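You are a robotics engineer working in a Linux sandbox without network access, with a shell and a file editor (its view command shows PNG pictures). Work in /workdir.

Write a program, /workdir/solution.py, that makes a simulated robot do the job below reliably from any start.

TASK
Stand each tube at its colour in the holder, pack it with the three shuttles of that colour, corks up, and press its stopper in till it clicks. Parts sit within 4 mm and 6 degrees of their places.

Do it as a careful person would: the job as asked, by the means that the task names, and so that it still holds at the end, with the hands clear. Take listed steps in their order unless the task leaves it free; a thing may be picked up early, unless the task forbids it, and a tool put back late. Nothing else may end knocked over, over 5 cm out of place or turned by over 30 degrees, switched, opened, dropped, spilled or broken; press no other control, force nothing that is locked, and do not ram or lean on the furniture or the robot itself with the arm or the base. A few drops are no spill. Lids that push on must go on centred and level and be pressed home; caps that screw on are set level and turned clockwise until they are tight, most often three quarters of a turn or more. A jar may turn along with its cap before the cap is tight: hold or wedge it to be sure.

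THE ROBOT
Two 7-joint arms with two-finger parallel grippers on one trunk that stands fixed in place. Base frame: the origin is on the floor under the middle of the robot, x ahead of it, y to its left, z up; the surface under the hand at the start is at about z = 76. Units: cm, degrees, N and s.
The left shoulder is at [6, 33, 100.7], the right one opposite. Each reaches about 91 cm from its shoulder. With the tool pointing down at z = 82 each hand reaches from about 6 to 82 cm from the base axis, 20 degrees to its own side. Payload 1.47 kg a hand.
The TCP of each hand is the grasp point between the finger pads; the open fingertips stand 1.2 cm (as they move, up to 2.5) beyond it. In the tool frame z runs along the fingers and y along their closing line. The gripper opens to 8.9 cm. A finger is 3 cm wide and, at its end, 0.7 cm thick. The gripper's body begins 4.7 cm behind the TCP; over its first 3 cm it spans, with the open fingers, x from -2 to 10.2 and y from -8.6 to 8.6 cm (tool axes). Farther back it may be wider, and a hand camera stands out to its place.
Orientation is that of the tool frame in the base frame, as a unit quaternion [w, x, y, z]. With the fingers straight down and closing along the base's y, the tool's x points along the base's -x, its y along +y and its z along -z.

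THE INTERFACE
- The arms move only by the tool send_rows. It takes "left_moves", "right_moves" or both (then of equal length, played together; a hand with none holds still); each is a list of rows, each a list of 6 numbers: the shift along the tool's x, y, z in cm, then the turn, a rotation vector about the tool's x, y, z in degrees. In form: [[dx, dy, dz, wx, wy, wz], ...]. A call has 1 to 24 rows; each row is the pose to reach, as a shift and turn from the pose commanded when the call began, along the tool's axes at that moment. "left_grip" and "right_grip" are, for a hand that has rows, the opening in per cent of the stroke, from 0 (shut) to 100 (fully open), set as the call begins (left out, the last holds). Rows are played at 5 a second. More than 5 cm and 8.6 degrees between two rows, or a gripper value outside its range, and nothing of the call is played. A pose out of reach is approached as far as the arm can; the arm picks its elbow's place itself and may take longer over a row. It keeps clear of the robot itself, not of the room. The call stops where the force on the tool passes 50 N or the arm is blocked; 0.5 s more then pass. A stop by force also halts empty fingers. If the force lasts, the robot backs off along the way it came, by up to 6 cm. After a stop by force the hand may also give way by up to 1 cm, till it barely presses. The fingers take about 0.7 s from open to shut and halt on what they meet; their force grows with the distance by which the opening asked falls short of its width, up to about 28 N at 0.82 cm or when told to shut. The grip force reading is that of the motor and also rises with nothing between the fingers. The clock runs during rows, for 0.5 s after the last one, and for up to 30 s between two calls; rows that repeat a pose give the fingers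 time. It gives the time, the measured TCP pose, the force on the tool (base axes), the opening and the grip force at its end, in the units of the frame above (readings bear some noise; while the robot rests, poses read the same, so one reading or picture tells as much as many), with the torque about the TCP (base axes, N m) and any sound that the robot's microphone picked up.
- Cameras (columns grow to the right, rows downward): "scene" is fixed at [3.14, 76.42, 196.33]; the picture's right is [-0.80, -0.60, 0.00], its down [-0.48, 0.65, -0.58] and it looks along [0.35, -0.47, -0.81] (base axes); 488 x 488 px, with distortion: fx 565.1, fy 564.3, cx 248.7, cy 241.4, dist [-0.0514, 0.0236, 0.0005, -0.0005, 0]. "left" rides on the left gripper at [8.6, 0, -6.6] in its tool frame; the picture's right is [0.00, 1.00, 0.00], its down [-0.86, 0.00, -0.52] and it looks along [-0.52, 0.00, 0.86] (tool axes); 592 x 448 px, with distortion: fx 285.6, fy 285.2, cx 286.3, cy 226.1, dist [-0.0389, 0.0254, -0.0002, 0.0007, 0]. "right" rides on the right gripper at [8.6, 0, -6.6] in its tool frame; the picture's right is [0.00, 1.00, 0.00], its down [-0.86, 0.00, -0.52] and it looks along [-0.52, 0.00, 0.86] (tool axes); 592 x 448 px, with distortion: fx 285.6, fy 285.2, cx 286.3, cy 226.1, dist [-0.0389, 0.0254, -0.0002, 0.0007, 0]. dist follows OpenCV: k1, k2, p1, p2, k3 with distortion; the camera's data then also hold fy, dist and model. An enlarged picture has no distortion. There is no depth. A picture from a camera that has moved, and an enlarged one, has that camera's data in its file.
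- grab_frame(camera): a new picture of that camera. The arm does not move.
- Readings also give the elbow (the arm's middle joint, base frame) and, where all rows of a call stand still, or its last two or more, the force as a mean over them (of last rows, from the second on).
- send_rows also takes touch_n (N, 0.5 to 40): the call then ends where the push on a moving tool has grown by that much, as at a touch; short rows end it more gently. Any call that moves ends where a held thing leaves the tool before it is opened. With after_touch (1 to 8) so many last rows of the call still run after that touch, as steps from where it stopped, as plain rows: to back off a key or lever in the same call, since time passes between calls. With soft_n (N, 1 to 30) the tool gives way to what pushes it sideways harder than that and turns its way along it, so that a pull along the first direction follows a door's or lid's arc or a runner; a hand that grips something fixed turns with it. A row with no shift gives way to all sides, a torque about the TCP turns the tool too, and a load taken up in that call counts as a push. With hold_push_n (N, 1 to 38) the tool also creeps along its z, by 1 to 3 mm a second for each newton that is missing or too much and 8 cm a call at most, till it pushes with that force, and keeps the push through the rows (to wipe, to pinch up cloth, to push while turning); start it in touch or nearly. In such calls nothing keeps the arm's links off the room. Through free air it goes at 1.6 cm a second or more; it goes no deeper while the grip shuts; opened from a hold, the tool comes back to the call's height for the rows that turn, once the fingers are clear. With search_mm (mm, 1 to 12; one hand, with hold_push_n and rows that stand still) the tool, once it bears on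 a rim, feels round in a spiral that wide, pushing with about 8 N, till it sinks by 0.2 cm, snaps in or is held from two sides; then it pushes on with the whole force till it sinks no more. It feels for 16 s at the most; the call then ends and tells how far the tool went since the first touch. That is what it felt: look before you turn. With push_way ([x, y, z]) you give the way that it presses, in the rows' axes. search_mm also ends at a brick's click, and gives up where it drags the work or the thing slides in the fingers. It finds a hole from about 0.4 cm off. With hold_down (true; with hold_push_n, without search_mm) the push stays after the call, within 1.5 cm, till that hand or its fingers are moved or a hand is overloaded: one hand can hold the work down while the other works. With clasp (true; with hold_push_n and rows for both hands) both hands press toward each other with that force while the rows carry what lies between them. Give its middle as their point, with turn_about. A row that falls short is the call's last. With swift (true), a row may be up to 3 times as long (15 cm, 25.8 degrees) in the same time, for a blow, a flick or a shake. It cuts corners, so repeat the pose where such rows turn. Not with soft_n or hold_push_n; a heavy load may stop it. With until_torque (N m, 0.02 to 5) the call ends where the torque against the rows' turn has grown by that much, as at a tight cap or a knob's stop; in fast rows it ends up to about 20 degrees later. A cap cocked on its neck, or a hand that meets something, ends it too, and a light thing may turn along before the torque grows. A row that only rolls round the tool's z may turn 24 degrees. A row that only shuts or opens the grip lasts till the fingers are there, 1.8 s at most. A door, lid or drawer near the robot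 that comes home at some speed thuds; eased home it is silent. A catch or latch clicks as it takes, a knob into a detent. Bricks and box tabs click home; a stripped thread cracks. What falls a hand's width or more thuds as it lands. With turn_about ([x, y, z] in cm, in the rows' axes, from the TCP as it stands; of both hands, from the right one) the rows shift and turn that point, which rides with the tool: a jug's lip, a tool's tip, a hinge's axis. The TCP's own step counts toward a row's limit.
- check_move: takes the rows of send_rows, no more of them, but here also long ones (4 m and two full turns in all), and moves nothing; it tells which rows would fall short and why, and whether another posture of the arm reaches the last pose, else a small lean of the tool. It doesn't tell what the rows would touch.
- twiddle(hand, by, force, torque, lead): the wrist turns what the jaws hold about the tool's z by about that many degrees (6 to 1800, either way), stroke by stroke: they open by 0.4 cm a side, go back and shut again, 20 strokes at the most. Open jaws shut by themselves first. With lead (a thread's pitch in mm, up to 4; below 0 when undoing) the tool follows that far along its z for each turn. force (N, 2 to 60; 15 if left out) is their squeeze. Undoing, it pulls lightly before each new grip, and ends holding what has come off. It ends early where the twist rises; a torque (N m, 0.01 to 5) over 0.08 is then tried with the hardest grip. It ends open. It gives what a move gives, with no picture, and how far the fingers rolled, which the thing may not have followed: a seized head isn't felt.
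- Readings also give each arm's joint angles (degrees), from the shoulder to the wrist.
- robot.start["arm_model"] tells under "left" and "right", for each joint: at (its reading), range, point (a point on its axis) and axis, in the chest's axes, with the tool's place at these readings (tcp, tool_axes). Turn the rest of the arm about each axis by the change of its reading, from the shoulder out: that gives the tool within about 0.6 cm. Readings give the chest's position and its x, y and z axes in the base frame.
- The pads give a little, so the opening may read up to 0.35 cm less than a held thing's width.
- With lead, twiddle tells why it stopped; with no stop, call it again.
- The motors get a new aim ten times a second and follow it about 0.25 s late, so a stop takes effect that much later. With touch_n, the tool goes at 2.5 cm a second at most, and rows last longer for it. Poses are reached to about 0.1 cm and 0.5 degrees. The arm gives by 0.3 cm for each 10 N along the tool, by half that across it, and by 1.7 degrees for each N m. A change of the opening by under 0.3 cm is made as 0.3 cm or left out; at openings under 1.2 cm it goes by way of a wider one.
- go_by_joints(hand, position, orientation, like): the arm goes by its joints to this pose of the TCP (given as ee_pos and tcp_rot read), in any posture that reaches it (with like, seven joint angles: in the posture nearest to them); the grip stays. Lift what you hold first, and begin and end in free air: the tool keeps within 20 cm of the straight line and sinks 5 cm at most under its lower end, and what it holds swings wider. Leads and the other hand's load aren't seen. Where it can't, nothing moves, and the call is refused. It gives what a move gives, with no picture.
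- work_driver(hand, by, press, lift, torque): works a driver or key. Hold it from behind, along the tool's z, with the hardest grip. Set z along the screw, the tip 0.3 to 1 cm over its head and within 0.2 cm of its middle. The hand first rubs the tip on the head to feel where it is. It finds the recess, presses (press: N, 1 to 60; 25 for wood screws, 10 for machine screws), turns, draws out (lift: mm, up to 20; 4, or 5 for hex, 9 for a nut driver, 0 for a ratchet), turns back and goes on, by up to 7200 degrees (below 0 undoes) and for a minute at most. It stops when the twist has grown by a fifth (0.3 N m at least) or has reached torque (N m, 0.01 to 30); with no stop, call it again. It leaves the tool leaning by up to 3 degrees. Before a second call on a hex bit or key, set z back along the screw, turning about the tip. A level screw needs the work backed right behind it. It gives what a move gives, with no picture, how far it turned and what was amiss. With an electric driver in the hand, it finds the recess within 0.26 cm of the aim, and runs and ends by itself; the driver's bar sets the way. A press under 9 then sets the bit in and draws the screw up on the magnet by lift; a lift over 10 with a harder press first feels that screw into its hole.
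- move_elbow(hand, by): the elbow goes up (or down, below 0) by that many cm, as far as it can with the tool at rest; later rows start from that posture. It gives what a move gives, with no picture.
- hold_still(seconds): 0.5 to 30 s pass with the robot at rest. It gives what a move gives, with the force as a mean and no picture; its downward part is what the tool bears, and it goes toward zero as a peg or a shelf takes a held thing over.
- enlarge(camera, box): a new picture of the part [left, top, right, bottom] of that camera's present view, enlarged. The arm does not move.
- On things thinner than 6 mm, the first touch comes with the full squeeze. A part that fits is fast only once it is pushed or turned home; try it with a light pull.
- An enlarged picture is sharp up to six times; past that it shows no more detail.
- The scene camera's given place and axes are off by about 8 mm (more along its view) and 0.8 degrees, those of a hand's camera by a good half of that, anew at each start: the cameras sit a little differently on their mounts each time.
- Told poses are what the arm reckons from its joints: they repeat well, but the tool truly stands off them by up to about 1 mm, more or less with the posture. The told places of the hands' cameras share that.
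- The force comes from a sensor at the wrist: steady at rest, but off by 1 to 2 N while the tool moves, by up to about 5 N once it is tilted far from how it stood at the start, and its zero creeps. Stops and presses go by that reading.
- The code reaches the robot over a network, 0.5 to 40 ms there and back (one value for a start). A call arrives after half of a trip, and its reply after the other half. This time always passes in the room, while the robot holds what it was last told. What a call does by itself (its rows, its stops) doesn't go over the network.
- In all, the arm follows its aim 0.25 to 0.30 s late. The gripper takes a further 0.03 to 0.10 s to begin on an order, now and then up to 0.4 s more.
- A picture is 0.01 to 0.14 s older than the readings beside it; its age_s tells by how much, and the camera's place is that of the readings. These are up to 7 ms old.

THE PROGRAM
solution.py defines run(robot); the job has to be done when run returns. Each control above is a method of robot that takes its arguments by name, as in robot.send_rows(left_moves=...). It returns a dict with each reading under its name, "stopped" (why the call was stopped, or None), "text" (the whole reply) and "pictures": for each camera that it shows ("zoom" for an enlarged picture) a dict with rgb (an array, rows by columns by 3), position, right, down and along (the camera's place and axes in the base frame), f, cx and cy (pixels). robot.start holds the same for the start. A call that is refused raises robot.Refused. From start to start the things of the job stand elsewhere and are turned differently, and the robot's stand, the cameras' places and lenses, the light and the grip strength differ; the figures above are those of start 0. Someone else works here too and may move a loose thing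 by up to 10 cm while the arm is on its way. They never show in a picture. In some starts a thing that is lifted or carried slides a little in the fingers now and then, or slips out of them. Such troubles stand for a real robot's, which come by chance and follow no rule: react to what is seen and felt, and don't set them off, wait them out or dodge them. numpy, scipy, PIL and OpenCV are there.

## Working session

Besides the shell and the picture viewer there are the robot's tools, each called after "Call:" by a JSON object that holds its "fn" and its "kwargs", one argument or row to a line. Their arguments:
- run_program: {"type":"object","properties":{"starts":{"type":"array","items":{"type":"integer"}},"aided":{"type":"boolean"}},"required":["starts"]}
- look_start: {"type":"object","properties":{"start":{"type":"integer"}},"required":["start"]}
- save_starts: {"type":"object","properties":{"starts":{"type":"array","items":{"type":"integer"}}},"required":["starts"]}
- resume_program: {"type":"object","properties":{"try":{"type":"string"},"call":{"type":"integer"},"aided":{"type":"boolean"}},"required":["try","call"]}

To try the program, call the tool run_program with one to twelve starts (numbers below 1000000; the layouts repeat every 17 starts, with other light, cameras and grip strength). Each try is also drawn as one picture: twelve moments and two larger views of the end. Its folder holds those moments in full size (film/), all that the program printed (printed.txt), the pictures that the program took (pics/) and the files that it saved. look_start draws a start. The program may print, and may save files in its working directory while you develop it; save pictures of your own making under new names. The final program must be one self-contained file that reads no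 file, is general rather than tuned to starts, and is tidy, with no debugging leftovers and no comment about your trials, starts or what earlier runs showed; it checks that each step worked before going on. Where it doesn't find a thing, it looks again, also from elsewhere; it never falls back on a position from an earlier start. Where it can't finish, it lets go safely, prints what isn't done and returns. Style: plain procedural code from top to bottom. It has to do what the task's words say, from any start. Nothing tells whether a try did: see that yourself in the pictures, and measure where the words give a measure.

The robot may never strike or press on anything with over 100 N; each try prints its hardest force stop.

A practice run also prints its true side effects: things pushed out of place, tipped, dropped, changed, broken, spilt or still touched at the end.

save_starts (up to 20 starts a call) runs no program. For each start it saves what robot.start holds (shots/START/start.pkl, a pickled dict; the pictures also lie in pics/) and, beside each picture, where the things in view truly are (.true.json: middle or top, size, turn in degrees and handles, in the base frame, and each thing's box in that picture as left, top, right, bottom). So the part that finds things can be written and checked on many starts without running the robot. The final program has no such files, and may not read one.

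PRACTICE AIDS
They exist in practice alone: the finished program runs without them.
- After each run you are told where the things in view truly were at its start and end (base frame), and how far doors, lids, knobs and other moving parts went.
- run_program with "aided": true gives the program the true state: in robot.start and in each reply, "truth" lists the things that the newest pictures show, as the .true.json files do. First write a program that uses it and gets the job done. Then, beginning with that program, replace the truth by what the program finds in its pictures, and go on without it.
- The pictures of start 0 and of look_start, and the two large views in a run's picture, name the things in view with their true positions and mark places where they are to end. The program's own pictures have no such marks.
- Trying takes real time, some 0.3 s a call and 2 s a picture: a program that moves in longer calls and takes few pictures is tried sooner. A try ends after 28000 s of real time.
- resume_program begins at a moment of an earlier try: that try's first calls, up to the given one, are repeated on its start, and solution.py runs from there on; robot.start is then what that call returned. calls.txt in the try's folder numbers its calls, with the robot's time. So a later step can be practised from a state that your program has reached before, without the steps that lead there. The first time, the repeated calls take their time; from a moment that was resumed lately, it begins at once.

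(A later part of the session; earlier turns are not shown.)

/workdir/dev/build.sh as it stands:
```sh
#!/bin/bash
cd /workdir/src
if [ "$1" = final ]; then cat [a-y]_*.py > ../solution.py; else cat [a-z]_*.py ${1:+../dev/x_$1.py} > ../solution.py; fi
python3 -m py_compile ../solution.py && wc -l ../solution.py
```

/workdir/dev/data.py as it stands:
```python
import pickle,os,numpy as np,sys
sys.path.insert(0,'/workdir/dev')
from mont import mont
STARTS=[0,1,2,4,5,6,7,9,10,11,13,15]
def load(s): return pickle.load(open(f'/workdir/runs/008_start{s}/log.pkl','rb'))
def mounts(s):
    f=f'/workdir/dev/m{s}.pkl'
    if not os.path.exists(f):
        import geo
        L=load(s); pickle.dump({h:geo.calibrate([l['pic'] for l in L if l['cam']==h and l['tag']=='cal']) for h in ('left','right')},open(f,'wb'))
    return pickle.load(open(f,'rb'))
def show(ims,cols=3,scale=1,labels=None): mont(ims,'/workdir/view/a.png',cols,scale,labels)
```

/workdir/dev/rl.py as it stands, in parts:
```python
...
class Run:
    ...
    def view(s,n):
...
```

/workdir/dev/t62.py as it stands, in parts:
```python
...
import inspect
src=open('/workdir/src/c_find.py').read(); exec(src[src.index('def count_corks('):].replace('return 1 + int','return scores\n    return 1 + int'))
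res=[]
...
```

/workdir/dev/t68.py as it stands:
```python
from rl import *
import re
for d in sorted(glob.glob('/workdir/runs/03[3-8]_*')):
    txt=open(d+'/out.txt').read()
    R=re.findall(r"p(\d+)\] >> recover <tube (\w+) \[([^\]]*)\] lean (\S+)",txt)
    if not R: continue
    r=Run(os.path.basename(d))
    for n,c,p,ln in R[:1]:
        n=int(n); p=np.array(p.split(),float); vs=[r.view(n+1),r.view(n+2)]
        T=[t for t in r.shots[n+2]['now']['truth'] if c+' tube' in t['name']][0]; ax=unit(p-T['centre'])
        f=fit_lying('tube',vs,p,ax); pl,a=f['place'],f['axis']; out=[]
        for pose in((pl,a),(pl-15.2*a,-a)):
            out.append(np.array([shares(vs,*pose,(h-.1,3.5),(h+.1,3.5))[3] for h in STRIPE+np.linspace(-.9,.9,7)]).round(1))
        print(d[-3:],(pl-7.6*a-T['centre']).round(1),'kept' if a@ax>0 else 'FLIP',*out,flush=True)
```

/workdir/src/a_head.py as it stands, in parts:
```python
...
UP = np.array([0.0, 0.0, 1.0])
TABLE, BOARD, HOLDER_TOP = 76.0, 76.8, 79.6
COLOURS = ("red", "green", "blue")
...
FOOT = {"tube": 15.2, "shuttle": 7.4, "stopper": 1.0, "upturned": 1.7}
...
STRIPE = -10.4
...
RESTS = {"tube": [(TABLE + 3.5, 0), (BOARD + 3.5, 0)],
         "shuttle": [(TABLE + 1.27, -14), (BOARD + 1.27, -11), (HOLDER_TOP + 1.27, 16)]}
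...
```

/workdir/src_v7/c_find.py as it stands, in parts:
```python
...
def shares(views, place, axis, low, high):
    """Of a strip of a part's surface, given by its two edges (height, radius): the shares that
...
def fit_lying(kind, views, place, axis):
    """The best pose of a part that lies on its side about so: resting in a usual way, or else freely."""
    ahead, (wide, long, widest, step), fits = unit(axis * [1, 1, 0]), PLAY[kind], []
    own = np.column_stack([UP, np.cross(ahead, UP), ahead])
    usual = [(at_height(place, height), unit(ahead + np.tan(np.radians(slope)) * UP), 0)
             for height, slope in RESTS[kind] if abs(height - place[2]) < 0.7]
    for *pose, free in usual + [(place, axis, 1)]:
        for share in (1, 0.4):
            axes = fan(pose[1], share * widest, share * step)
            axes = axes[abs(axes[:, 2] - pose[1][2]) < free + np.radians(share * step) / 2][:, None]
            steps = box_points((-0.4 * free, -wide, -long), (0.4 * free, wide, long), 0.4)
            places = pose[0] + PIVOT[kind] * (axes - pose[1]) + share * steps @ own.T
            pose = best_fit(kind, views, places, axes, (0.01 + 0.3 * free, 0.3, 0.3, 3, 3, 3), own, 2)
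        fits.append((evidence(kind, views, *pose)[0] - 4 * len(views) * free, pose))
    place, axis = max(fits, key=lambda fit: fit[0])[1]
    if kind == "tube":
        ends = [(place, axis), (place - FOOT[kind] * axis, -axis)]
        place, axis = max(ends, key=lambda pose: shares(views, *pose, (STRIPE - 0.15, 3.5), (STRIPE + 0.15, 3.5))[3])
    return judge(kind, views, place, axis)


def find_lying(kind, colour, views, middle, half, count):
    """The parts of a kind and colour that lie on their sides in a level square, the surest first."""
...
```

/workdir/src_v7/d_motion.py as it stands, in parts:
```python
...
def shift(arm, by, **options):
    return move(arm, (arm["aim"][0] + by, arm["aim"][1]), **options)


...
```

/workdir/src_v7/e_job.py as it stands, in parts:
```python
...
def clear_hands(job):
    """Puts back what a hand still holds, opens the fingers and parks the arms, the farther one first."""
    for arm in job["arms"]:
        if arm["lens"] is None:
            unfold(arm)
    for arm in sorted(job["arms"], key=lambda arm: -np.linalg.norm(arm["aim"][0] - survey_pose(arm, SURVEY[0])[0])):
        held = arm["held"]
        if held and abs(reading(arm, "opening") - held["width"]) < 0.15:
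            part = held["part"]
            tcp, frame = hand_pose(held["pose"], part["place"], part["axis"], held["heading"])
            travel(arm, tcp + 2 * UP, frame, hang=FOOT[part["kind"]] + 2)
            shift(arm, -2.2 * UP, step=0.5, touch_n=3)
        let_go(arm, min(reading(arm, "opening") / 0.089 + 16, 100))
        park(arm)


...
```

```bash
cd /workdir; python3 - <<'E'
import re
p='src/c_find.py'; s=open(p).read()
old="""        ends = [(place, axis), (place - FOOT[kind] * axis, -axis)]
        place, axis = max(ends, key=lambda pose: shares(views, *pose, (STRIPE - 0.15, 3.5), (STRIPE + 0.15, 3.5))[3])
"""
new="""        ends = [(place, axis), (place - FOOT[kind] * axis, -axis)]
        bands = [((height - 0.1, 3.5), (height + 0.1, 3.5)) for height in STRIPE + np.linspace(-0.3, 0.6, 7)]
        place, axis = max(ends, key=lambda pose: max(shares(views, *pose, *band)[3] for band in bands))
"""
assert old in s; open(p,'w').write(s.replace(old,new))
p='src/e_job.py'; s=open(p).read()
old="""            shift(arm, -2.2 * UP, step=0.5, touch_n=3)
        let_go"""
new="""            shift(arm, -2.2 * UP, step=0.5, touch_n=3)
            job["misses"].append(part["place"])
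        let_go"""
assert old in s; open(p,'w').write(s.replace(old,new))
E
dev/build.sh; cat dev/rl.py; ls runs | tail -12; grep -n "survey\|setback" runs/038_*215*/out.txt | head -30
```

```text
1470 ../solution.py
from lib import *
import glob
class Run:
    def __init__(s,name):
        s.dir=glob.glob(f'/workdir/runs/{name}')[0]; d=pickle.load(open(s.dir+'/log.pkl','rb')); s.log=d['log']; s.start=d['start']
        s.X=dict(zip(('left','right'),d['mounts'] or [])); s.shots={}; now=s.start
        s.files=sorted((f for f in glob.glob(s.dir+'/pics/*.png') if not os.path.basename(f).startswith('000')),key=lambda f:int(os.path.basename(f).split('_')[0]))
        for l in s.log:
            if 'now' not in l: continue
            if 'time' in l['now']: now=l['now']
            if l['pics']: s.shots[l['n']]=dict(l,now=dict(now,truth=l['now'].get('truth',[])),cam=l['kw']['camera'])
        s.files=s.files[len(s.files)-len(s.shots):]
    def pic(s,n):
        l=s.shots[n]; p=dict(list(l['pics'].values())[0]); p['rgb']=np.ascontiguousarray(cv2.imread(s.files[n-1])[...,::-1]); return p
    def view(s,n):
        l=s.shots[n]; h=l['cam']; p=s.pic(n)
        if not hasattr(s,'lens'):
            import json; s.lens={}
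            for g in SIDE if os.path.exists(f'{s.dir}/pics/000_left.json') else []:
                q=json.load(open(f'{s.dir}/pics/000_{g}.json')); A=np.column_stack([q['right'],q['down'],q['along']]); t,R,_=tool(s.start,g); s.lens[g]=(R.T@(q['position']-t),R.T@A)
            for m,k in s.shots.items():
                if 'unfold' in k['stack']:
                    g=k['cam']; c=camera(s.pic(m),np.zeros(6)); t,R,_=tool(k['now'],g); s.lens[g]=(R.T@(c['at']-t),R.T@c['axes'])
        R=camera(p,np.zeros(6))['axes']@s.lens[h][1].T
        return make_view(p,s.X[h],p['position']-R@s.lens[h][0],R,l['now'][h+'_opening'])
    def fns(s,name): return [l for l in s.log if l.get('fn')==name]
    def truth(s,n,kind): return truths(s.shots[n]['now'],kind)
if __name__=='__main__':
    r=Run(sys.argv[1]); idx=eval(sys.argv[2]); ims=[]
    for n in idx:
        v=r.view(n); it=[]
        for l in r.fns('fit_held'):
            if l['n']==n: (p,a),sc=l['res']; it.append((l['args'][0],v['tcp']+v['frame']@p,v['frame']@a))
        im=overlay(v,it); k=float(sys.argv[4])/max(im.shape); ims.append(cv2.resize(im,None,fx=k,fy=k,interpolation=cv2.INTER_AREA))
    show(ims,int(sys.argv[3]),1,[f"{n} {r.shots[n]['stack'][-3]}" for n in idx])
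034_start204
035_start200
036_start200
037_start200
038_start208
038_start209
038_start210
038_start211
038_start212
038_start213
038_start214
038_start215
2:[14 t24 p2] >> survey
36:[91 t144 p22] setback: fake slip tube
38:[98 t153 p22] >> survey
60:[160 t246 p41] setback: the socket isn't where it should be
62:[171 t265 p41] >> survey
84:[234 t358 p60] setback: the socket isn't where it should be
86:[245 t376 p60] >> survey
108:[308 t470 p79] setback: the socket isn't where it should be
110:[318 t488 p79] >> survey
132:[380 t582 p98] setback: the socket isn't where it should be
```

```bash
cd /workdir/dev; (time python3 t68.py) 2>&1 | tail -20
```

```text
202 [0.  0.1 0.1] kept [0.  0.  0.1 0.9 0.9 0.1 0. ] [0.  0.  0.  0.  0.1 0.2 0.2]
203 [ 0.3 -0.1  0.1] kept [0.  0.  0.3 1.  1.  0.1 0. ] [0.  0.  0.  0.  0.1 0.3 0.3]
205 [ 0.   0.2 -0.1] kept [0.  0.  0.  0.1 0.6 0.3 0. ] [0.  0.  0.  0.  0.  0.1 0. ]
206 [-0.   0.4  0.3] FLIP [0.  0.3 1.  1.  0.2 0.  0. ] [0.  0.  0.  0.  0.  0.3 0.5]
204 [0.1 0.1 0.1] kept [0.  0.  0.1 0.9 0.9 0.  0. ] [0.  0.  0.  0.  0.  0.1 0. ]
208 [ 0.1  0.1 -0.2] kept [0.  0.  0.3 1.  0.9 0.1 0. ] [0.  0.  0.  0.  0.3 0.3 0.3]
209 [0.2 0.2 0.1] kept [0.  0.  0.  0.9 0.9 0.2 0. ] [0.  0.  0.  0.  0.1 0.2 0.2]
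211 [ 0.1  0.1 -0.4] kept [0.  0.  0.  0.3 1.  0.8 0. ] [0.  0.  0.  0.2 0.2 0.2 0.2]
212 [-0.  -0.2  0. ] kept [0.  0.  0.  1.  1.  0.1 0. ] [0.  0.  0.  0.  0.3 0.2 0.3]
213 [ 0.2 -0.   0.1] kept [0.  0.  0.  1.  1.  0.1 0. ] [0.  0.  0.  0.  0.4 0.6 0.6]
214 [-0.1 -0.2  0. ] kept [0.  0.  0.1 0.9 0.9 0.  0. ] [0.  0.  0.  0.  0.  0.1 0. ]

real	0m28.165s
user	0m23.864s
sys	0m2.601s
```

```bash
cd /workdir/dev; cat > t69.py <<'E'
from rl import *
import lib, time
r=Run('038_start215')
ns=[n for n in range(23,41) if n in r.shots and 'survey' in r.shots[n]['stack']]
print(ns)
vs=[r.view(n) for n in ns]
for n in ns[:8]:
    print([ (t['name'],np.round(t['centre'],1)) for t in r.shots[n]['now']['truth'] if 'tube' in t['name']])
RESTS['tube'].append((HOLDER_TOP+3.5,0))
for c in COLOURS:
    t=time.time(); f=find_lying('tube',c,vs,np.array([54,10]),np.array([38,75]),14)
    print(c,[(p['place'].round(1),p['axis'].round(2),round(p['score'],2)) for p in f],time.time()-t,flush=True)
E
timeout 300 python3 t69.py
```

```text
[23, 24, 25, 26, 27, 28, 29, 30, 31, 32, 33, 34, 35, 36]
[('tube holder', array([58.5,  5.2, 77.8])), ('short green tube', array([61.4, 11.3, 82.6])), ('short blue tube', array([59.8, 44.4, 84.4])), ('short red tube', array([50.7, 10.5, 84.8])), ('white tube stopper', array([47.1, 45.8, 78. ])), ('white tube stopper', array([45.6, 34.7, 78. ])), ('white tube stopper', array([50.2, 25.3, 78. ]))]
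[('tube holder', array([58.5,  5.2, 77.8])), ('short green tube', array([61.4, 11.3, 82.6])), ('short blue tube', array([59.8, 44.4, 84.4])), ('short red tube', array([50.7, 10.5, 84.8])), ('white tube stopper', array([47.1, 45.8, 78. ])), ('white tube stopper', array([45.6, 34.7, 78. ])), ('white tube stopper', array([50.2, 25.3, 78. ]))]
[('tube holder', array([58.5,  5.2, 77.8])), ('short green tube', array([61.4, 11.3, 82.6])), ('short blue tube', array([59.8, 44.4, 84.4])), ('short red tube', array([50.7, 10.5, 84.8])), ('white tube stopper', array([47.1, 45.8, 78. ])), ('white tube stopper', array([45.6, 34.7, 78. ])), ('white tube stopper', array([50.2, 25.3, 78. ]))]
[('tube holder', array([58.5,  5.2, 77.8])), ('short green tube', array([61.4, 11.3, 82.6])), ('short blue tube', array([59.8, 44.4, 84.4])), ('short red tube', array([50.7, 10.5, 84.8])), ('white tube stopper', array([47.1, 45.8, 78. ])), ('white tube stopper', array([45.6, 34.7, 78. ])), ('white tube stopper', array([50.2, 25.3, 78. ]))]
[('tube holder', array([58.5,  5.2, 77.8])), ('short green tube', array([61.4, 11.3, 82.6])), ('short blue tube', array([59.8, 44.4, 84.4])), ('short red tube', array([50.7, 10.5, 84.8])), ('white tube stopper', array([47.1, 45.8, 78. ])), ('white tube stopper', array([45.6, 34.7, 78. ])), ('white tube stopper', array([50.2, 25.3, 78. ]))]
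[('tube holder', array([58.5,  5.2, 77.8])), ('short green tube', array([61.4, 11.3, 82.6])), ('short blue tube', array([59.8, 44.4, 84.4])), ('short red tube', array([50.7, 10.5, 84.8])), ('white tube stopper', array([47.1, 45.8, 78. ])), ('white tube stopper', array([45.6, 34.7, 78. ])), ('white tube stopper', array([50.2, 25.3, 78. ]))]
[('tube holder', array([58.5,  5.2, 77.8])), ('short green tube', array([61.4, 11.3, 82.6])), ('short blue tube', array([59.8, 44.4, 84.4])), ('short red tube', array([50.7, 10.5, 84.8])), ('white tube stopper', array([47.1, 45.8, 78. ])), ('white tube stopper', array([45.6, 34.7, 78. ])), ('white tube stopper', array([50.2, 25.3, 78. ]))]
[('tube holder', array([58.5,  5.2, 77.8])), ('short green tube', array([61.4, 11.3, 82.6])), ('short blue tube', array([59.8, 44.4, 84.4])), ('short red tube', array([50.7, 10.5, 84.8])), ('white tube stopper', array([47.1, 45.8, 78. ])), ('white tube stopper', array([45.6, 34.7, 78. ])), ('white tube stopper', array([50.2, 25.3, 78. ]))]
red [] 51.75622582435608
green [] 63.92573666572571
blue [] 59.95112180709839
```

```bash
cd /workdir/dev; (time timeout 500 python3 mock2.py "[0]") 2>&1 | tail -20
```

```text
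1 15 j6 12 lim 87 ey 46 ez 121 j4 74 unw 2 []
2 15 j6 12 lim 90 ey 42 ez 119 j4 72 unw 2 []
3 15 j6 11 lim 94 ey 44 ez 120 j4 62 unw 2 []
4 15 j6 12 lim 92 ey 43 ez 121 j4 74 unw 2 []
5 15 j6 12 lim 92 ey 45 ez 124 j4 78 unw 2 []
6 15 j6 12 lim 90 ey 43 ez 124 j4 77 unw 2 []
7 15 j6 12 lim 88 ey 43 ez 120 j4 68 unw 2 []
8 15 j6 13 lim 98 ey 44 ez 119 j4 71 unw 2 []
9 15 j6 11 lim 109 ey 48 ez 114 j4 48 unw 2 []
10 15 j6 13 lim 94 ey 46 ez 119 j4 64 unw 2 []
11 15 j6 12 lim 92 ey 46 ez 124 j4 72 unw 2 []
12 15 j6 12 lim 98 ey 43 ez 120 j4 68 unw 2 []
13 15 j6 13 lim 89 ey 44 ez 118 j4 55 unw 2 []
14 15 j6 13 lim 90 ey 44 ez 124 j4 81 unw 2 []
15 15 j6 10 lim 84 ey 44 ez 119 j4 60 unw 2 []
16 15 j6 12 lim 80 ey 44 ez 119 j4 73 unw 2 []

real	1m9.957s
user	1m8.165s
sys	0m1.956s
```

```bash
cd /workdir; cp -r src src_v8; dev/build.sh final; awk 'length>120' solution.py | wc -l; grep -n "truth\|pickle\|open(" solution.py
```

```text
1416 ../solution.py
0
```

Call:
{"fn": "run_program", "kwargs": {
  "starts": [220,221,222,223,224,225,226,227,228,229,230,231],
  "aided": false
}}

```text
start 220: the program ran to its end; ended at 779 s after 592 calls; force stops 0; side effects: none; picture: runs/039_start220/film.png
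truly, at the start (base frame, cm): tube holder middle [62.3, 2.6, 77.8], turned 171.0 degrees; short green tube middle [68.7, 20.9, 84.4], turned -88.0 degrees; green-band shuttle middle [60.2, -21.7, 81.1], turned 90.0 degrees; green-band shuttle middle [67.5, -39.7, 81.1], turned -160.0 degrees; green-band shuttle middle [75.8, -29.5, 81.1], turned 90.0 degrees; short blue tube middle [69.0, 43.0, 84.4], turned 109.0 degrees; blue-band shuttle middle [60.2, -29.5, 81.1], turned 90.0 degrees; blue-band shuttle middle [68.0, -21.7, 81.1], turned 90.0 degrees; blue-band shuttle middle [75.8, -37.3, 81.1], turned 90.0 degrees; short red tube middle [68.4, 30.4, 84.4], turned -88.0 degrees; red-band shuttle middle [56.5, -42.4, 80.8], turned 50.0 degrees; red-band shuttle middle [68.0, -29.5, 81.1], turned 90.0 degrees; red-band shuttle middle [80.0, -19.9, 80.9], turned 76.0 degrees; white tube stopper middle [59.4, 39.6, 78.0], turned 92.0 degrees; white tube stopper middle [59.7, 30.1, 78.0], turned 92.0 degrees; white tube stopper middle [57.7, 20.3, 78.0], turned -2.0 degrees
truly, at the end (base frame, cm): tube holder middle [62.3, 2.6, 77.8], turned 171.0 degrees; short green tube middle [71.7, 1.2, 84.8], turned -128.0 degrees; green-band shuttle middle [71.7, 1.1, 81.9], turned 135.0 degrees; short blue tube middle [62.3, 2.6, 84.8], turned 71.0 degrees; short red tube middle [52.9, 4.2, 84.8], turned -154.0 degrees; white tube stopper middle [71.7, 1.2, 92.9], turned 22.0 degrees; white tube stopper middle [62.3, 2.6, 92.9], turned 30.0 degrees; white tube stopper middle [52.9, 4.2, 92.9], turned -55.0 degrees; tube board middle [64.1, 30.2, 76.4], turned -88.0 degrees; shuttle board middle [68.0, -29.5, 76.4], turned -90.0 degrees

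start 221: the program ran to its end; ended at 871 s after 670 calls; force stops 0; side effects: none; picture: runs/039_start221/film.png
truly, at the start (base frame, cm): tube holder middle [54.4, 13.9, 77.8], turned 166.0 degrees; short green tube middle [58.8, 31.8, 84.4], turned -88.0 degrees; green-band shuttle middle [51.8, -11.7, 81.1], turned 86.0 degrees; green-band shuttle middle [58.6, -27.8, 81.1], turned 86.0 degrees; green-band shuttle middle [66.9, -20.5, 81.1], turned 86.0 degrees; short blue tube middle [58.1, 54.5, 84.4], turned 178.0 degrees; blue-band shuttle middle [51.3, -19.5, 81.1], turned 86.0 degrees; blue-band shuttle middle [59.6, -12.2, 81.1], turned 86.0 degrees; blue-band shuttle middle [66.6, -30.1, 81.1], turned 99.0 degrees; short red tube middle [58.5, 41.3, 84.4], turned -88.0 degrees; red-band shuttle middle [46.0, -30.1, 80.8], turned 112.0 degrees; red-band shuttle middle [59.1, -20.0, 81.1], turned 86.0 degrees; red-band shuttle middle [67.4, -12.7, 81.1], turned 86.0 degrees; white tube stopper middle [46.1, 55.5, 77.9], turned 176.0 degrees; white tube stopper middle [49.8, 41.0, 78.0], turned 92.0 degrees; white tube stopper middle [47.0, 28.3, 78.0], turned -107.0 degrees
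truly, at the end (base frame, cm): tube holder middle [54.4, 13.9, 77.8], turned 166.0 degrees; short green tube middle [63.5, 11.6, 84.8], turned -107.0 degrees; short blue tube middle [54.4, 13.9, 84.8], turned 133.0 degrees; short red tube middle [45.2, 16.3, 84.8], turned -146.0 degrees; white tube stopper middle [45.2, 16.3, 92.9], turned 135.0 degrees; white tube stopper middle [54.4, 13.9, 92.9], turned 23.0 degrees; white tube stopper middle [63.5, 11.6, 92.9], turned -157.0 degrees; tube board middle [54.2, 41.2, 76.4], turned -88.0 degrees; shuttle board middle [59.1, -20.0, 76.4], turned -94.0 degrees
setback: the shuttle couldn't be lined up with the rim

start 222: the program ran to its end; ended at 1026 s after 770 calls; force stops 0; side effects: none; picture: runs/039_start222/film.png
truly, at the start (base frame, cm): tube holder middle [59.1, 1.7, 77.8], turned 168.0 degrees; short green tube middle [63.8, 28.4, 84.4], turned -88.0 degrees; green-band shuttle middle [55.2, -14.3, 81.1], turned 6.0 degrees; green-band shuttle middle [64.6, -32.4, 81.1], turned 93.0 degrees; green-band shuttle middle [72.0, -24.2, 81.1], turned 93.0 degrees; short blue tube middle [63.1, 47.4, 84.4], turned -88.0 degrees; blue-band shuttle middle [56.5, -28.1, 81.1], turned 4.0 degrees; blue-band shuttle middle [63.6, -13.1, 81.1], turned 3.0 degrees; blue-band shuttle middle [73.3, -37.5, 80.9], turned 63.0 degrees; short red tube middle [63.4, 37.9, 84.4], turned -88.0 degrees; red-band shuttle middle [53.1, -36.5, 80.8], turned 88.0 degrees; red-band shuttle middle [64.2, -24.6, 81.1], turned 93.0 degrees; red-band shuttle middle [74.4, -13.5, 80.9], turned 100.0 degrees; white tube stopper middle [50.8, 50.7, 78.0], turned -162.0 degrees; white tube stopper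 middle [54.8, 37.6, 78.0], turned 92.0 degrees; white tube stopper middle [53.7, 25.4, 78.0], turned -57.0 degrees
truly, at the end (base frame, cm): tube holder middle [59.1, 1.7, 77.8], turned 168.0 degrees; short green tube middle [68.5, -0.2, 84.8], turned -99.0 degrees; short blue tube middle [59.0, 1.7, 84.8], turned -158.0 degrees; short red tube middle [49.8, 3.6, 84.8], turned -165.0 degrees; white tube stopper middle [49.8, 3.6, 92.9], turned 104.0 degrees; white tube stopper middle [59.0, 1.7, 92.9], turned 19.0 degrees; white tube stopper middle [68.5, -0.2, 92.9], turned -111.0 degrees; tube board middle [59.1, 37.7, 76.4], turned -88.0 degrees; shuttle board middle [64.2, -24.6, 76.4], turned -87.0 degrees
setback: the shuttle isn't where it was
setback: the shuttle isn't where it was
setback: no hand can take the shuttle to its place

start 223: the program ran to its end; ended at 1285 s after 939 calls; force stops 0; side effects: none; picture: runs/039_start223/film.png
truly, at the start (base frame, cm): tube holder middle [65.9, -0.8, 77.8], turned 85.0 degrees; short green tube middle [68.1, 22.2, 84.4], turned -90.0 degrees; green-band shuttle middle [60.2, -21.7, 81.1], turned 90.0 degrees; green-band shuttle middle [68.0, -37.3, 81.1], turned 90.0 degrees; green-band shuttle middle [75.8, -29.5, 81.1], turned 90.0 degrees; short blue tube middle [68.3, 41.2, 84.4], turned -90.0 degrees; blue-band shuttle middle [60.2, -29.5, 81.1], turned 90.0 degrees; blue-band shuttle middle [68.0, -21.7, 81.1], turned 90.0 degrees; blue-band shuttle middle [79.8, -39.5, 80.9], turned -157.0 degrees; short red tube middle [68.2, 31.7, 84.4], turned -90.0 degrees; red-band shuttle middle [60.2, -37.3, 81.1], turned 90.0 degrees; red-band shuttle middle [68.0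, -29.5, 81.1], turned 90.0 degrees; red-band shuttle middle [75.8, -21.7, 81.1], turned 90.0 degrees; white tube stopper middle [58.6, 45.9, 77.9], turned -17.0 degrees; white tube stopper middle [59.5, 31.7, 78.0], turned 90.0 degrees; white tube stopper middle [55.6, 20.7, 78.0], turned -64.0 degrees
truly, at the end (base frame, cm): tube holder middle [65.9, -0.8, 77.8], turned 85.0 degrees; short green tube middle [65.2, -10.3, 84.8], turned -167.0 degrees; short blue tube middle [65.9, -0.7, 84.8], turned -156.0 degrees; short red tube middle [66.6, 8.7, 84.8], turned -146.0 degrees; white tube stopper middle [65.9, -0.7, 92.9], turned -61.0 degrees; white tube stopper middle [65.2, -10.3, 92.9], turned 18.0 degrees; white tube stopper middle [66.6, 8.7, 92.9], turned -108.0 degrees; tube board middle [63.9, 31.7, 76.4], turned -90.0 degrees; shuttle board middle [68.0, -29.5, 76.4], turned -90.0 degrees
setback: stopped in row 3 (right hand): the held thing left the tool; the commanded pose is now the measured one
setback: stopped in row 5 (right hand): the held thing left the tool; the commanded pose is now the measured one

start 224: the program ran to its end; ended at 890 s after 656 calls; force stops 0; side effects: none; picture: runs/039_start224/film.png
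truly, at the start (base frame, cm): tube holder middle [65.2, 3.8, 77.8], turned 175.0 degrees; short green tube middle [69.2, 21.3, 84.4], turned -90.0 degrees; green-band shuttle middle [60.1, -23.3, 81.1], turned 92.0 degrees; green-band shuttle middle [68.5, -38.5, 81.1], turned 92.0 degrees; green-band shuttle middle [76.0, -30.5, 81.1], turned 92.0 degrees; short blue tube middle [69.0, 40.3, 84.4], turned -90.0 degrees; blue-band shuttle middle [60.4, -31.0, 81.1], turned 92.0 degrees; blue-band shuttle middle [67.9, -23.0, 81.1], turned 92.0 degrees; blue-band shuttle middle [76.3, -38.3, 81.1], turned 92.0 degrees; short red tube middle [69.1, 30.8, 84.4], turned -90.0 degrees; red-band shuttle middle [55.6, -40.6, 80.9], turned 61.0 degrees; red-band shuttle middle [68.2, -30.8, 81.1], turned 92.0 degrees; red-band shuttle middle [75.7, -22.7, 81.1], turned 92.0 degrees; white tube stopper middle [56.0, 41.9, 78.0], turned -4.0 degrees; white tube stopper middle [60.4, 30.7, 78.0], turned 90.0 degrees; white tube stopper middle [58.8, 21.2, 78.0], turned 16.0 degrees
truly, at the end (base frame, cm): tube holder middle [65.2, 3.8, 77.8], turned 175.0 degrees; short green tube middle [74.7, 2.9, 84.8], turned -115.0 degrees; short blue tube middle [65.2, 3.8, 84.8], turned -147.0 degrees; short red tube middle [55.7, 4.7, 84.8], turned -153.0 degrees; white tube stopper middle [55.7, 4.7, 92.9], turned -78.0 degrees; white tube stopper middle [65.2, 3.8, 92.9], turned 30.0 degrees; white tube stopper middle [74.7, 2.9, 92.9], turned -32.0 degrees; tube board middle [64.8, 30.8, 76.4], turned -89.0 degrees; shuttle board middle [68.2, -30.8, 76.4], turned -88.0 degrees
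setback: the shuttle isn't where it was

start 225: the program ran to its end; ended at 874 s after 671 calls; force stops 0; side effects: none; picture: runs/039_start225/film.png
truly, at the start (base frame, cm): tube holder middle [52.8, 1.4, 77.8], turned 163.0 degrees; short green tube middle [59.7, 21.1, 84.4], turned -87.0 degrees; green-band shuttle middle [46.1, -20.0, 80.9], turned 131.0 degrees; green-band shuttle middle [58.9, -37.2, 81.1], turned 88.0 degrees; green-band shuttle middle [66.9, -29.6, 81.1], turned 88.0 degrees; short blue tube middle [58.7, 40.1, 84.4], turned -87.0 degrees; blue-band shuttle middle [50.6, -32.8, 81.1], turned 5.0 degrees; blue-band shuttle middle [59.4, -21.6, 81.1], turned 88.0 degrees; blue-band shuttle middle [66.7, -37.4, 81.1], turned 88.0 degrees; short red tube middle [59.2, 30.6, 84.4], turned -87.0 degrees; red-band shuttle middle [49.0, -41.6, 80.9], turned -14.0 degrees; red-band shuttle middle [59.1, -29.4, 81.1], turned 88.0 degrees; red-band shuttle middle [68.5, -21.8, 81.1], turned 175.0 degrees; white tube stopper middle [45.6, 41.2, 78.0], turned -83.0 degrees; white tube stopper middle [50.5, 30.2, 78.0], turned 93.0 degrees; white tube stopper middle [48.0, 18.5, 78.0], turned 37.0 degrees
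truly, at the end (base frame, cm): tube holder middle [52.8, 1.4, 77.8], turned 163.0 degrees; short green tube middle [62.0, -1.3, 84.8], turned -107.0 degrees; short blue tube middle [52.9, 1.3, 84.8], turned -154.0 degrees; short red tube middle [43.7, 4.1, 84.8], turned -162.0 degrees; white tube stopper middle [43.7, 4.1, 92.9], turned -133.0 degrees; white tube stopper middle [52.9, 1.3, 92.9], turned 16.0 degrees; white tube stopper middle [62.0, -1.3, 92.9], turned -13.0 degrees; tube board middle [54.9, 30.4, 76.4], turned -87.0 degrees; shuttle board middle [59.1, -29.4, 76.4], turned -92.0 degrees
setback: stopped in row 4 (left hand): the held thing left the tool; the commanded pose is now the measured one

start 226: the program ran to its end; ended at 1275 s after 948 calls; force stops 0; side effects: none; picture: runs/039_start226/film.png
truly, at the start (base frame, cm): tube holder middle [53.1, 3.0, 77.8], turned -6.0 degrees; short green tube middle [57.6, 21.5, 84.4], turned -7.0 degrees; green-band shuttle middle [50.6, -20.6, 81.1], turned 88.0 degrees; green-band shuttle middle [57.8, -36.4, 81.1], turned 88.0 degrees; green-band shuttle middle [65.9, -28.9, 81.1], turned 88.0 degrees; short blue tube middle [58.8, 41.0, 84.4], turned -90.0 degrees; blue-band shuttle middle [50.3, -28.4, 81.1], turned 88.0 degrees; blue-band shuttle middle [58.4, -20.8, 81.1], turned 88.0 degrees; blue-band shuttle middle [67.3, -42.1, 80.8], turned 35.0 degrees; short red tube middle [58.8, 31.5, 84.4], turned -90.0 degrees; red-band shuttle middle [49.3, -39.7, 81.1], turned 76.0 degrees; red-band shuttle middle [58.1, -28.6, 81.1], turned 88.0 degrees; red-band shuttle middle [66.2, -21.1, 81.1], turned 88.0 degrees; white tube stopper middle [49.1, 45.4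, 78.0], turned 133.0 degrees; white tube stopper middle [50.1, 31.5, 78.0], turned 90.0 degrees; white tube stopper middle [47.5, 18.5, 78.0], turned 109.0 degrees
truly, at the end (base frame, cm): tube holder middle [53.2, 3.0, 77.8], turned -6.0 degrees; short green tube middle [43.7, 4.1, 84.8], turned -20.0 degrees; short blue tube middle [53.2, 3.0, 84.8], turned -155.0 degrees; short red tube middle [62.7, 2.0, 84.8], turned -117.0 degrees; white tube stopper middle [43.7, 4.1, 92.9], turned 92.0 degrees; white tube stopper middle [53.2, 3.0, 92.9], turned 38.0 degrees; white tube stopper middle [62.7, 2.0, 92.9], turned 71.0 degrees; tube board middle [54.5, 31.5, 76.4], turned -90.0 degrees; shuttle board middle [58.1, -28.6, 76.4], turned -92.0 degrees
setback: stopped in row 4 (left hand): the held thing left the tool; the commanded pose is now the measured one
setback: stopped in row 5 (right hand): the held thing left the tool; the commanded pose is now the measured one
setback: stopped in row 5 (right hand): the held thing left the tool; the commanded pose is now the measured one
setback: the stopper isn't between the fingers

start 227: the program ran to its end; ended at 743 s after 586 calls; force stops 0; side effects: none; picture: runs/039_start227/film.png
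truly, at the start (base frame, cm): tube holder middle [54.9, -1.5, 77.8], turned 3.0 degrees; short green tube middle [58.8, 20.9, 84.4], turned -89.0 degrees; green-band shuttle middle [50.8, -25.1, 81.1], turned -104.0 degrees; green-band shuttle middle [60.1, -42.5, 81.1], turned 93.0 degrees; green-band shuttle middle [67.5, -34.3, 81.1], turned 93.0 degrees; short blue tube middle [58.5, 39.9, 84.4], turned -89.0 degrees; blue-band shuttle middle [51.9, -35.2, 81.1], turned 93.0 degrees; blue-band shuttle middle [59.2, -26.9, 81.1], turned 93.0 degrees; blue-band shuttle middle [67.9, -42.0, 81.1], turned 93.0 degrees; short red tube middle [58.6, 30.4, 84.4], turned -89.0 degrees; red-band shuttle middle [50.9, -43.8, 81.1], turned 152.0 degrees; red-band shuttle middle [59.7, -34.7, 81.1], turned 93.0 degrees; red-band shuttle middle [67.0, -26.5, 81.1], turned 93.0 degrees; white tube stopper middle [46.9, 40.6, 78.0], turned -90.0 degrees; white tube stopper middle [49.9, 30.3, 78.0], turned 91.0 degrees; white tube stopper middle [49.3, 17.7, 78.0], turned -180.0 degrees
truly, at the end (base frame, cm): tube holder middle [55.0, -1.5, 77.8], turned 3.0 degrees; short green tube middle [45.4, -2.0, 84.8], turned -117.0 degrees; green-band shuttle middle [45.5, -2.0, 81.9], turned -52.0 degrees; short blue tube middle [54.9, -1.5, 84.8], turned -156.0 degrees; blue-band shuttle middle [54.9, -1.5, 81.9], turned 154.0 degrees; blue-band shuttle middle [54.9, -1.6, 84.4], turned 134.0 degrees; short red tube middle [64.4, -0.9, 84.8], turned -165.0 degrees; white tube stopper middle [64.4, -0.9, 92.9], turned -166.0 degrees; white tube stopper middle [54.9, -1.5, 92.9], turned 37.0 degrees; white tube stopper middle [45.4, -2.0, 92.9], turned 123.0 degrees; tube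 board middle [54.3, 30.3, 76.4], turned -89.0 degrees; shuttle board middle [59.7, -34.7, 76.4], turned -87.0 degrees

start 228: the program ran to its end; ended at 751 s after 572 calls; force stops 0; side effects: none; picture: runs/039_start228/film.png
truly, at the start (base frame, cm): tube holder middle [57.8, -5.7, 77.8], turned -44.0 degrees; short green tube middle [63.2, 16.8, 84.4], turned -92.0 degrees; green-band shuttle middle [55.2, -26.7, 81.1], turned 90.0 degrees; green-band shuttle middle [63.0, -42.3, 81.1], turned 90.0 degrees; green-band shuttle middle [70.8, -34.5, 81.1], turned 90.0 degrees; short blue tube middle [64.0, 35.7, 84.4], turned -92.0 degrees; blue-band shuttle middle [55.2, -34.5, 81.1], turned 90.0 degrees; blue-band shuttle middle [63.0, -26.7, 81.1], turned 90.0 degrees; blue-band shuttle middle [72.7, -43.0, 81.1], turned 24.0 degrees; short red tube middle [63.6, 26.2, 84.4], turned -92.0 degrees; red-band shuttle middle [55.2, -42.3, 81.1], turned 90.0 degrees; red-band shuttle middle [63.0, -34.5, 81.1], turned 90.0 degrees; red-band shuttle middle [74.0, -26.1, 81.1], turned -100.0 degrees; white tube stopper middle [55.3, 36.1, 78.0], turned 88.0 degrees; white tube stopper middle [51.7, 24.5, 78.0], turned -1.0 degrees; white tube stopper middle [52.1, 14.9, 78.0], turned 163.0 degrees
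truly, at the end (base frame, cm): tube holder middle [57.8, -5.7, 77.8], turned -44.0 degrees; short green tube middle [51.0, 0.8, 84.8], turned -89.0 degrees; green-band shuttle middle [50.9, 0.7, 81.9], turned 136.0 degrees; short blue tube middle [57.7, -5.7, 84.8], turned -133.0 degrees; short red tube middle [64.6, -12.3, 84.8], turned -160.0 degrees; white tube stopper middle [57.7, -5.7, 92.9], turned 10.0 degrees; white tube stopper middle [64.6, -12.3, 92.9], turned -52.0 degrees; white tube stopper middle [51.0, 0.8, 92.9], turned 113.0 degrees; shuttle board middle [63.0, -34.5, 76.4], turned -90.0 degrees; tube board middle [59.3, 26.4, 76.4], turned -92.0 degrees

start 229: the program ran to its end; ended at 747 s after 584 calls; force stops 0; side effects: none; picture: runs/039_start229/film.png
truly, at the start (base frame, cm): tube holder middle [57.1, 11.3, 77.8], turned 6.0 degrees; short green tube middle [63.8, 37.0, 84.4], turned -90.0 degrees; green-band shuttle middle [55.2, -6.7, 81.1], turned 90.0 degrees; green-band shuttle middle [63.0, -22.3, 81.1], turned 90.0 degrees; green-band shuttle middle [70.8, -14.5, 81.1], turned 90.0 degrees; short blue tube middle [63.8, 56.0, 84.4], turned -90.0 degrees; blue-band shuttle middle [54.4, -17.6, 81.1], turned 7.0 degrees; blue-band shuttle middle [63.0, -6.7, 81.1], turned 90.0 degrees; blue-band shuttle middle [70.8, -22.3, 81.1], turned 90.0 degrees; short red tube middle [63.8, 46.5, 84.4], turned -90.0 degrees; red-band shuttle middle [51.6, -27.5, 80.8], turned -60.0 degrees; red-band shuttle middle [63.0, -14.5, 81.1], turned 90.0 degrees; red-band shuttle middle [72.8, -1.2, 80.8], turned -34.0 degrees; white tube stopper middle [55.1, 56.0, 78.0], turned 90.0 degrees; white tube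 stopper middle [55.1, 46.5, 78.0], turned 90.0 degrees; white tube stopper middle [55.1, 37.0, 78.0], turned 90.0 degrees
truly, at the end (base frame, cm): tube holder middle [57.1, 11.3, 77.8], turned 6.0 degrees; short green tube middle [47.7, 10.2, 84.8], turned -123.0 degrees; green-band shuttle middle [47.6, 10.3, 81.9], turned 128.0 degrees; green-band shuttle middle [47.7, 10.2, 84.4], turned 153.0 degrees; green-band shuttle middle [47.8, 10.2, 86.9], turned 122.0 degrees; short blue tube middle [57.1, 11.3, 84.8], turned -147.0 degrees; blue-band shuttle middle [57.1, 11.1, 81.9], turned 1.0 degrees; blue-band shuttle middle [57.1, 11.2, 84.4], turned 85.0 degrees; short red tube middle [66.6, 12.3, 84.8], turned -146.0 degrees; red-band shuttle middle [66.6, 12.2, 81.9], turned 23.0 degrees; red-band shuttle middle [66.6, 12.3, 84.4], turned 76.0 degrees; red-band shuttle middle [66.7, 12.3, 86.9], turned -24.0 degrees; white tube stopper middle [66.6, 12.3, 92.9], turned 10.0 degrees; white tube stopper middle [47.7, 10.2, 92.9], turned 11.0 degrees; white tube stopper middle [57.1, 11.3, 92.9], turned 38.0 degrees; tube board middle [59.5, 46.5, 76.4], turned -90.0 degrees

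start 230: the program ran to its end; ended at 964 s after 711 calls; force stops 0; side effects: none; picture: runs/039_start230/film.png
truly, at the start (base frame, cm): tube holder middle [63.3, 15.2, 77.8], turned -151.0 degrees; short green tube middle [68.5, 36.6, 84.4], turned -91.0 degrees; green-band shuttle middle [60.4, -5.0, 81.1], turned 7.0 degrees; green-band shuttle middle [68.0, -22.3, 81.1], turned 90.0 degrees; green-band shuttle middle [75.8, -14.5, 81.1], turned 90.0 degrees; short blue tube middle [68.8, 55.5, 84.4], turned -91.0 degrees; blue-band shuttle middle [58.5, -15.9, 81.1], turned -32.0 degrees; blue-band shuttle middle [68.0, -6.7, 81.1], turned 90.0 degrees; blue-band shuttle middle [78.5, -27.0, 80.8], turned 100.0 degrees; short red tube middle [68.7, 46.1, 84.4], turned -91.0 degrees; red-band shuttle middle [56.5, -26.1, 80.8], turned 32.0 degrees; red-band shuttle middle [68.0, -14.5, 81.1], turned 90.0 degrees; red-band shuttle middle [79.2, -1.8, 80.8], turned 91.0 degrees; white tube stopper middle [60.1, 55.7, 78.0], turned 89.0 degrees; white tube stopper middle [60.0, 46.2, 78.0], turned 89.0 degrees; white tube stopper middle [59.8, 36.7, 78.0], turned 89.0 degrees
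truly, at the end (base frame, cm): tube holder middle [63.3, 15.2, 77.8], turned -151.0 degrees; short green tube middle [71.6, 19.7, 84.8], turned -143.0 degrees; short blue tube middle [63.2, 15.2, 84.8], turned -117.0 degrees; short red tube middle [55.1, 10.5, 84.8], turned -151.0 degrees; white tube stopper middle [71.6, 19.7, 92.9], turned 35.0 degrees; white tube stopper middle [63.2, 15.2, 92.9], turned 32.0 degrees; tube board middle [64.4, 46.1, 76.4], turned -91.0 degrees
setback: the stopper isn't between the fingers

start 231: the program ran to its end; ended at 871 s after 669 calls; force stops 0; side effects: none; picture: runs/039_start231/film.png
truly, at the start (base frame, cm): tube holder middle [65.6, 0.3, 77.8], turned -174.0 degrees; short green tube middle [68.5, 21.8, 84.4], turned -89.0 degrees; green-band shuttle middle [55.3, -18.5, 80.8], turned 76.0 degrees; green-band shuttle middle [68.0, -37.3, 81.1], turned 90.0 degrees; green-band shuttle middle [78.9, -31.8, 81.1], turned -81.0 degrees; short blue tube middle [68.1, 40.8, 84.4], turned -89.0 degrees; blue-band shuttle middle [60.2, -29.5, 81.1], turned 90.0 degrees; blue-band shuttle middle [65.6, -18.7, 81.1], turned 146.0 degrees; blue-band shuttle middle [79.4, -41.1, 80.8], turned -59.0 degrees; short red tube middle [68.3, 31.3, 84.4], turned -89.0 degrees; red-band shuttle middle [56.7, -41.0, 80.8], turned 29.0 degrees; red-band shuttle middle [68.0, -29.5, 81.1], turned 90.0 degrees; red-band shuttle middle [78.0, -21.6, 81.1], turned -177.0 degrees; white tube stopper middle [59.4, 40.6, 78.0], turned 91.0 degrees; white tube stopper middle [59.6, 31.1, 78.0], turned 91.0 degrees; white tube stopper middle [59.8, 21.6, 78.0], turned 91.0 degrees
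truly, at the end (base frame, cm): tube holder middle [65.7, 0.2, 77.8], turned -174.0 degrees; short green tube middle [75.2, 1.2, 84.8], turned -129.0 degrees; short blue tube middle [65.7, 0.2, 84.8], turned -150.0 degrees; short red tube middle [56.3, -0.7, 84.8], turned -157.0 degrees; white tube stopper middle [56.3, -0.7, 92.9], turned 25.0 degrees; white tube stopper middle [75.2, 1.2, 92.9], turned 32.0 degrees; white tube stopper middle [65.7, 0.2, 92.9], turned 39.0 degrees; tube board middle [64.0, 31.2, 76.4], turned -89.0 degrees; shuttle board middle [68.0, -29.5, 76.4], turned -90.0 degrees
setback: the shuttle isn't between the fingers
```

```bash
cd /workdir; for d in runs/039_*; do echo "== $d"; cat $d/printed.txt; done; ls runs/039_start230 runs/039_start230/film; ls runs/039_start230/pics | tail -5
```

```text
== runs/039_start220
== runs/039_start221
setback: the shuttle couldn't be lined up with the rim
== runs/039_start222
setback: the shuttle isn't where it was
setback: the shuttle isn't where it was
setback: no hand can take the shuttle to its place
== runs/039_start223
setback: stopped in row 3 (right hand): the held thing left the tool; the commanded pose is now the measured one
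setback: stopped in row 5 (right hand): the held thing left the tool; the commanded pose is now the measured one
== runs/039_start224
setback: the shuttle isn't where it was
== runs/039_start225
setback: stopped in row 4 (left hand): the held thing left the tool; the commanded pose is now the measured one
== runs/039_start226
setback: stopped in row 4 (left hand): the held thing left the tool; the commanded pose is now the measured one
setback: stopped in row 5 (right hand): the held thing left the tool; the commanded pose is now the measured one
setback: stopped in row 5 (right hand): the held thing left the tool; the commanded pose is now the measured one
setback: the stopper isn't between the fingers
== runs/039_start227
== runs/039_start228
== runs/039_start229
== runs/039_start230
setback: the stopper isn't between the fingers
== runs/039_start231
setback: the shuttle isn't between the fingers
runs/039_start230:
calls.txt
film
film.png
pics
printed.txt
solution.py

runs/039_start230/film:
00_0s.png
01_36s.png
02_87s.png
03_126s.png
04_177s.png
05_248s.png
06_309s.png
07_424s.png
08_583s.png
09_766s.png
10_851s.png
11_964s.png
736_zoom.png
738_zoom.json
738_zoom.png
753_zoom.json
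753_zoom.png
```

View /workdir/runs/039_start230/film.png

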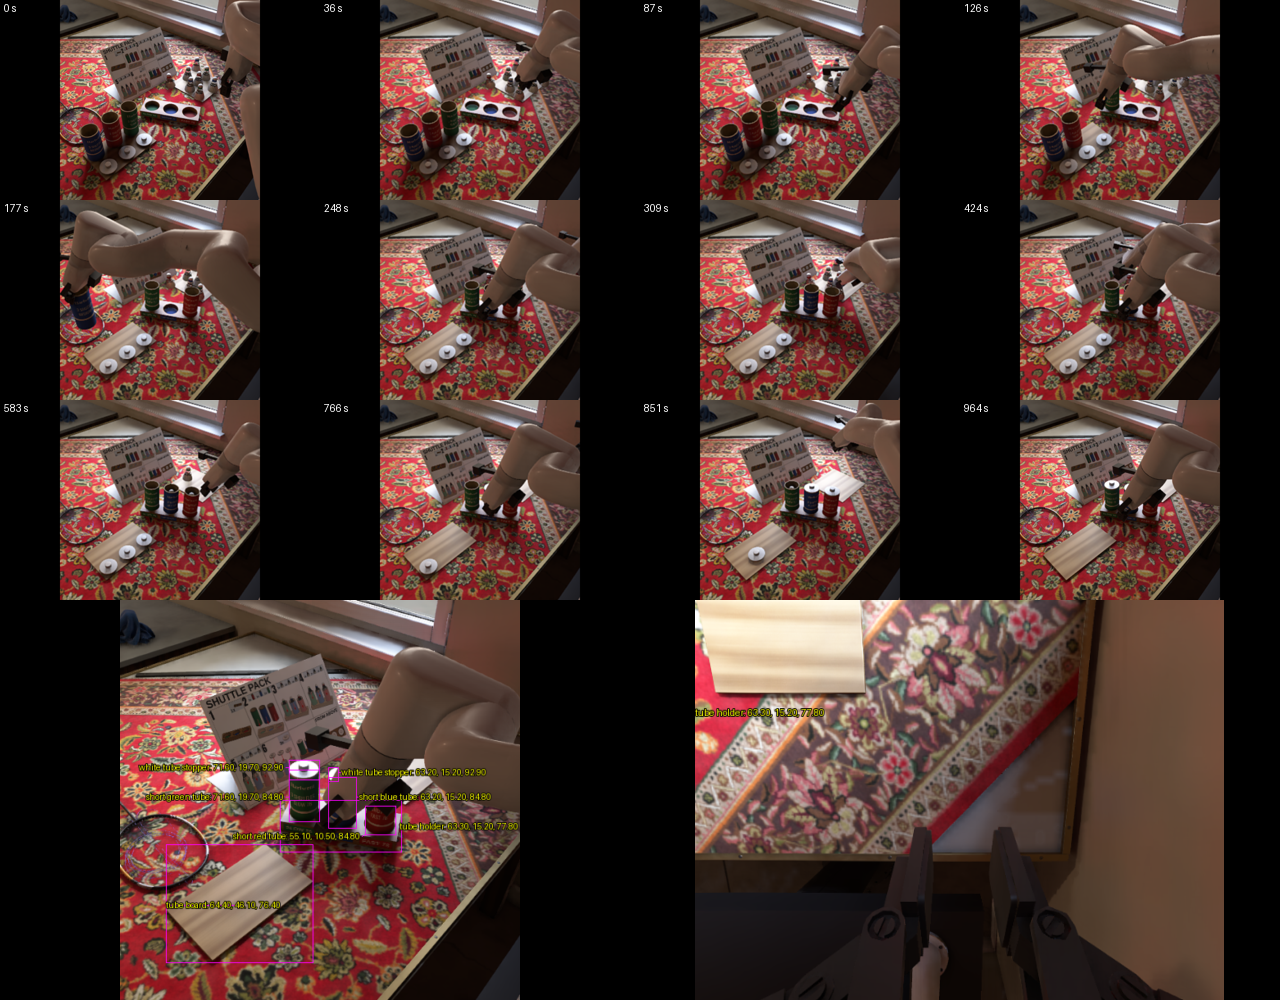

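```bash
cd /workdir; python3 - <<'E'
import cv2,glob,numpy as np
ims=[]
for d in sorted(glob.glob('runs/039_*')):
    f=sorted(glob.glob(d+'/film/*.png'))[-1]; im=cv2.imread(f); im=cv2.resize(im,(420,420),interpolation=cv2.INTER_AREA)
    cv2.putText(im,d[-3:],(5,25),0,0.8,(0,255,255),2); ims.append(im)
cv2.imwrite('view/end039.png',np.vstack([np.hstack(ims[i:i+4]) for i in (0,4,8)]))
E
head -40 runs/039_start230/calls.txt | cut -c1-200; tail -30 runs/039_start230/calls.txt | cut -c1-200
```

```text
1 2.1 s send_rows
2 5.8 s go_by_joints
3 7.7 s send_rows
4 7.7 s grab_frame
5 9.8 s send_rows
6 13.6 s go_by_joints
7 15.5 s send_rows
8 15.6 s grab_frame
9 17.1 s send_rows
10 18.1 s send_rows
11 18.9 s move_elbow
12 20.4 s send_rows
13 21.4 s send_rows
14 22.2 s move_elbow
15 23.2 s send_rows
16 24.0 s move_elbow
17 24.1 s grab_frame
18 25.2 s send_rows
19 26.4 s send_rows
20 26.4 s grab_frame
21 27.5 s send_rows
22 29.4 s send_rows
23 29.5 s grab_frame
24 30.9 s send_rows
25 32.0 s send_rows
26 32.0 s grab_frame
27 33.8 s send_rows
28 33.8 s grab_frame
29 36.1 s send_rows
30 37.6 s send_rows
31 39.6 s send_rows
32 40.5 s move_elbow
33 40.5 s grab_frame
34 42.4 s send_rows
35 43.6 s send_rows
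36 43.6 s grab_frame
37 44.8 s send_rows
38 46.7 s send_rows
39 46.7 s grab_frame
40 48.6 s send_rows
682 930.5 s enlarge
683 931.8 s send_rows
684 931.9 s enlarge
685 934.1 s send_rows
686 934.1 s enlarge
687 935.7 s send_rows
688 937.2 s send_rows
689 938.2 s send_rows
690 939.1 s send_rows
691 940.1 s send_rows
692 941.0 s send_rows
693 942.0 s send_rows
694 942.9 s send_rows
695 943.9 s send_rows
696 944.8 s send_rows
697 945.8 s send_rows
698 947.3 s send_rows
699 948.5 s send_rows
700 949.8 s send_rows
701 949.8 s enlarge
702 951.8 s send_rows
703 952.8 s move_elbow
704 954.9 s send_rows
705 955.8 s move_elbow
706 957.2 s send_rows
707 959.6 s send_rows
708 960.5 s send_rows
709 961.4 s move_elbow
710 962.9 s send_rows
711 963.8 s send_rows
```

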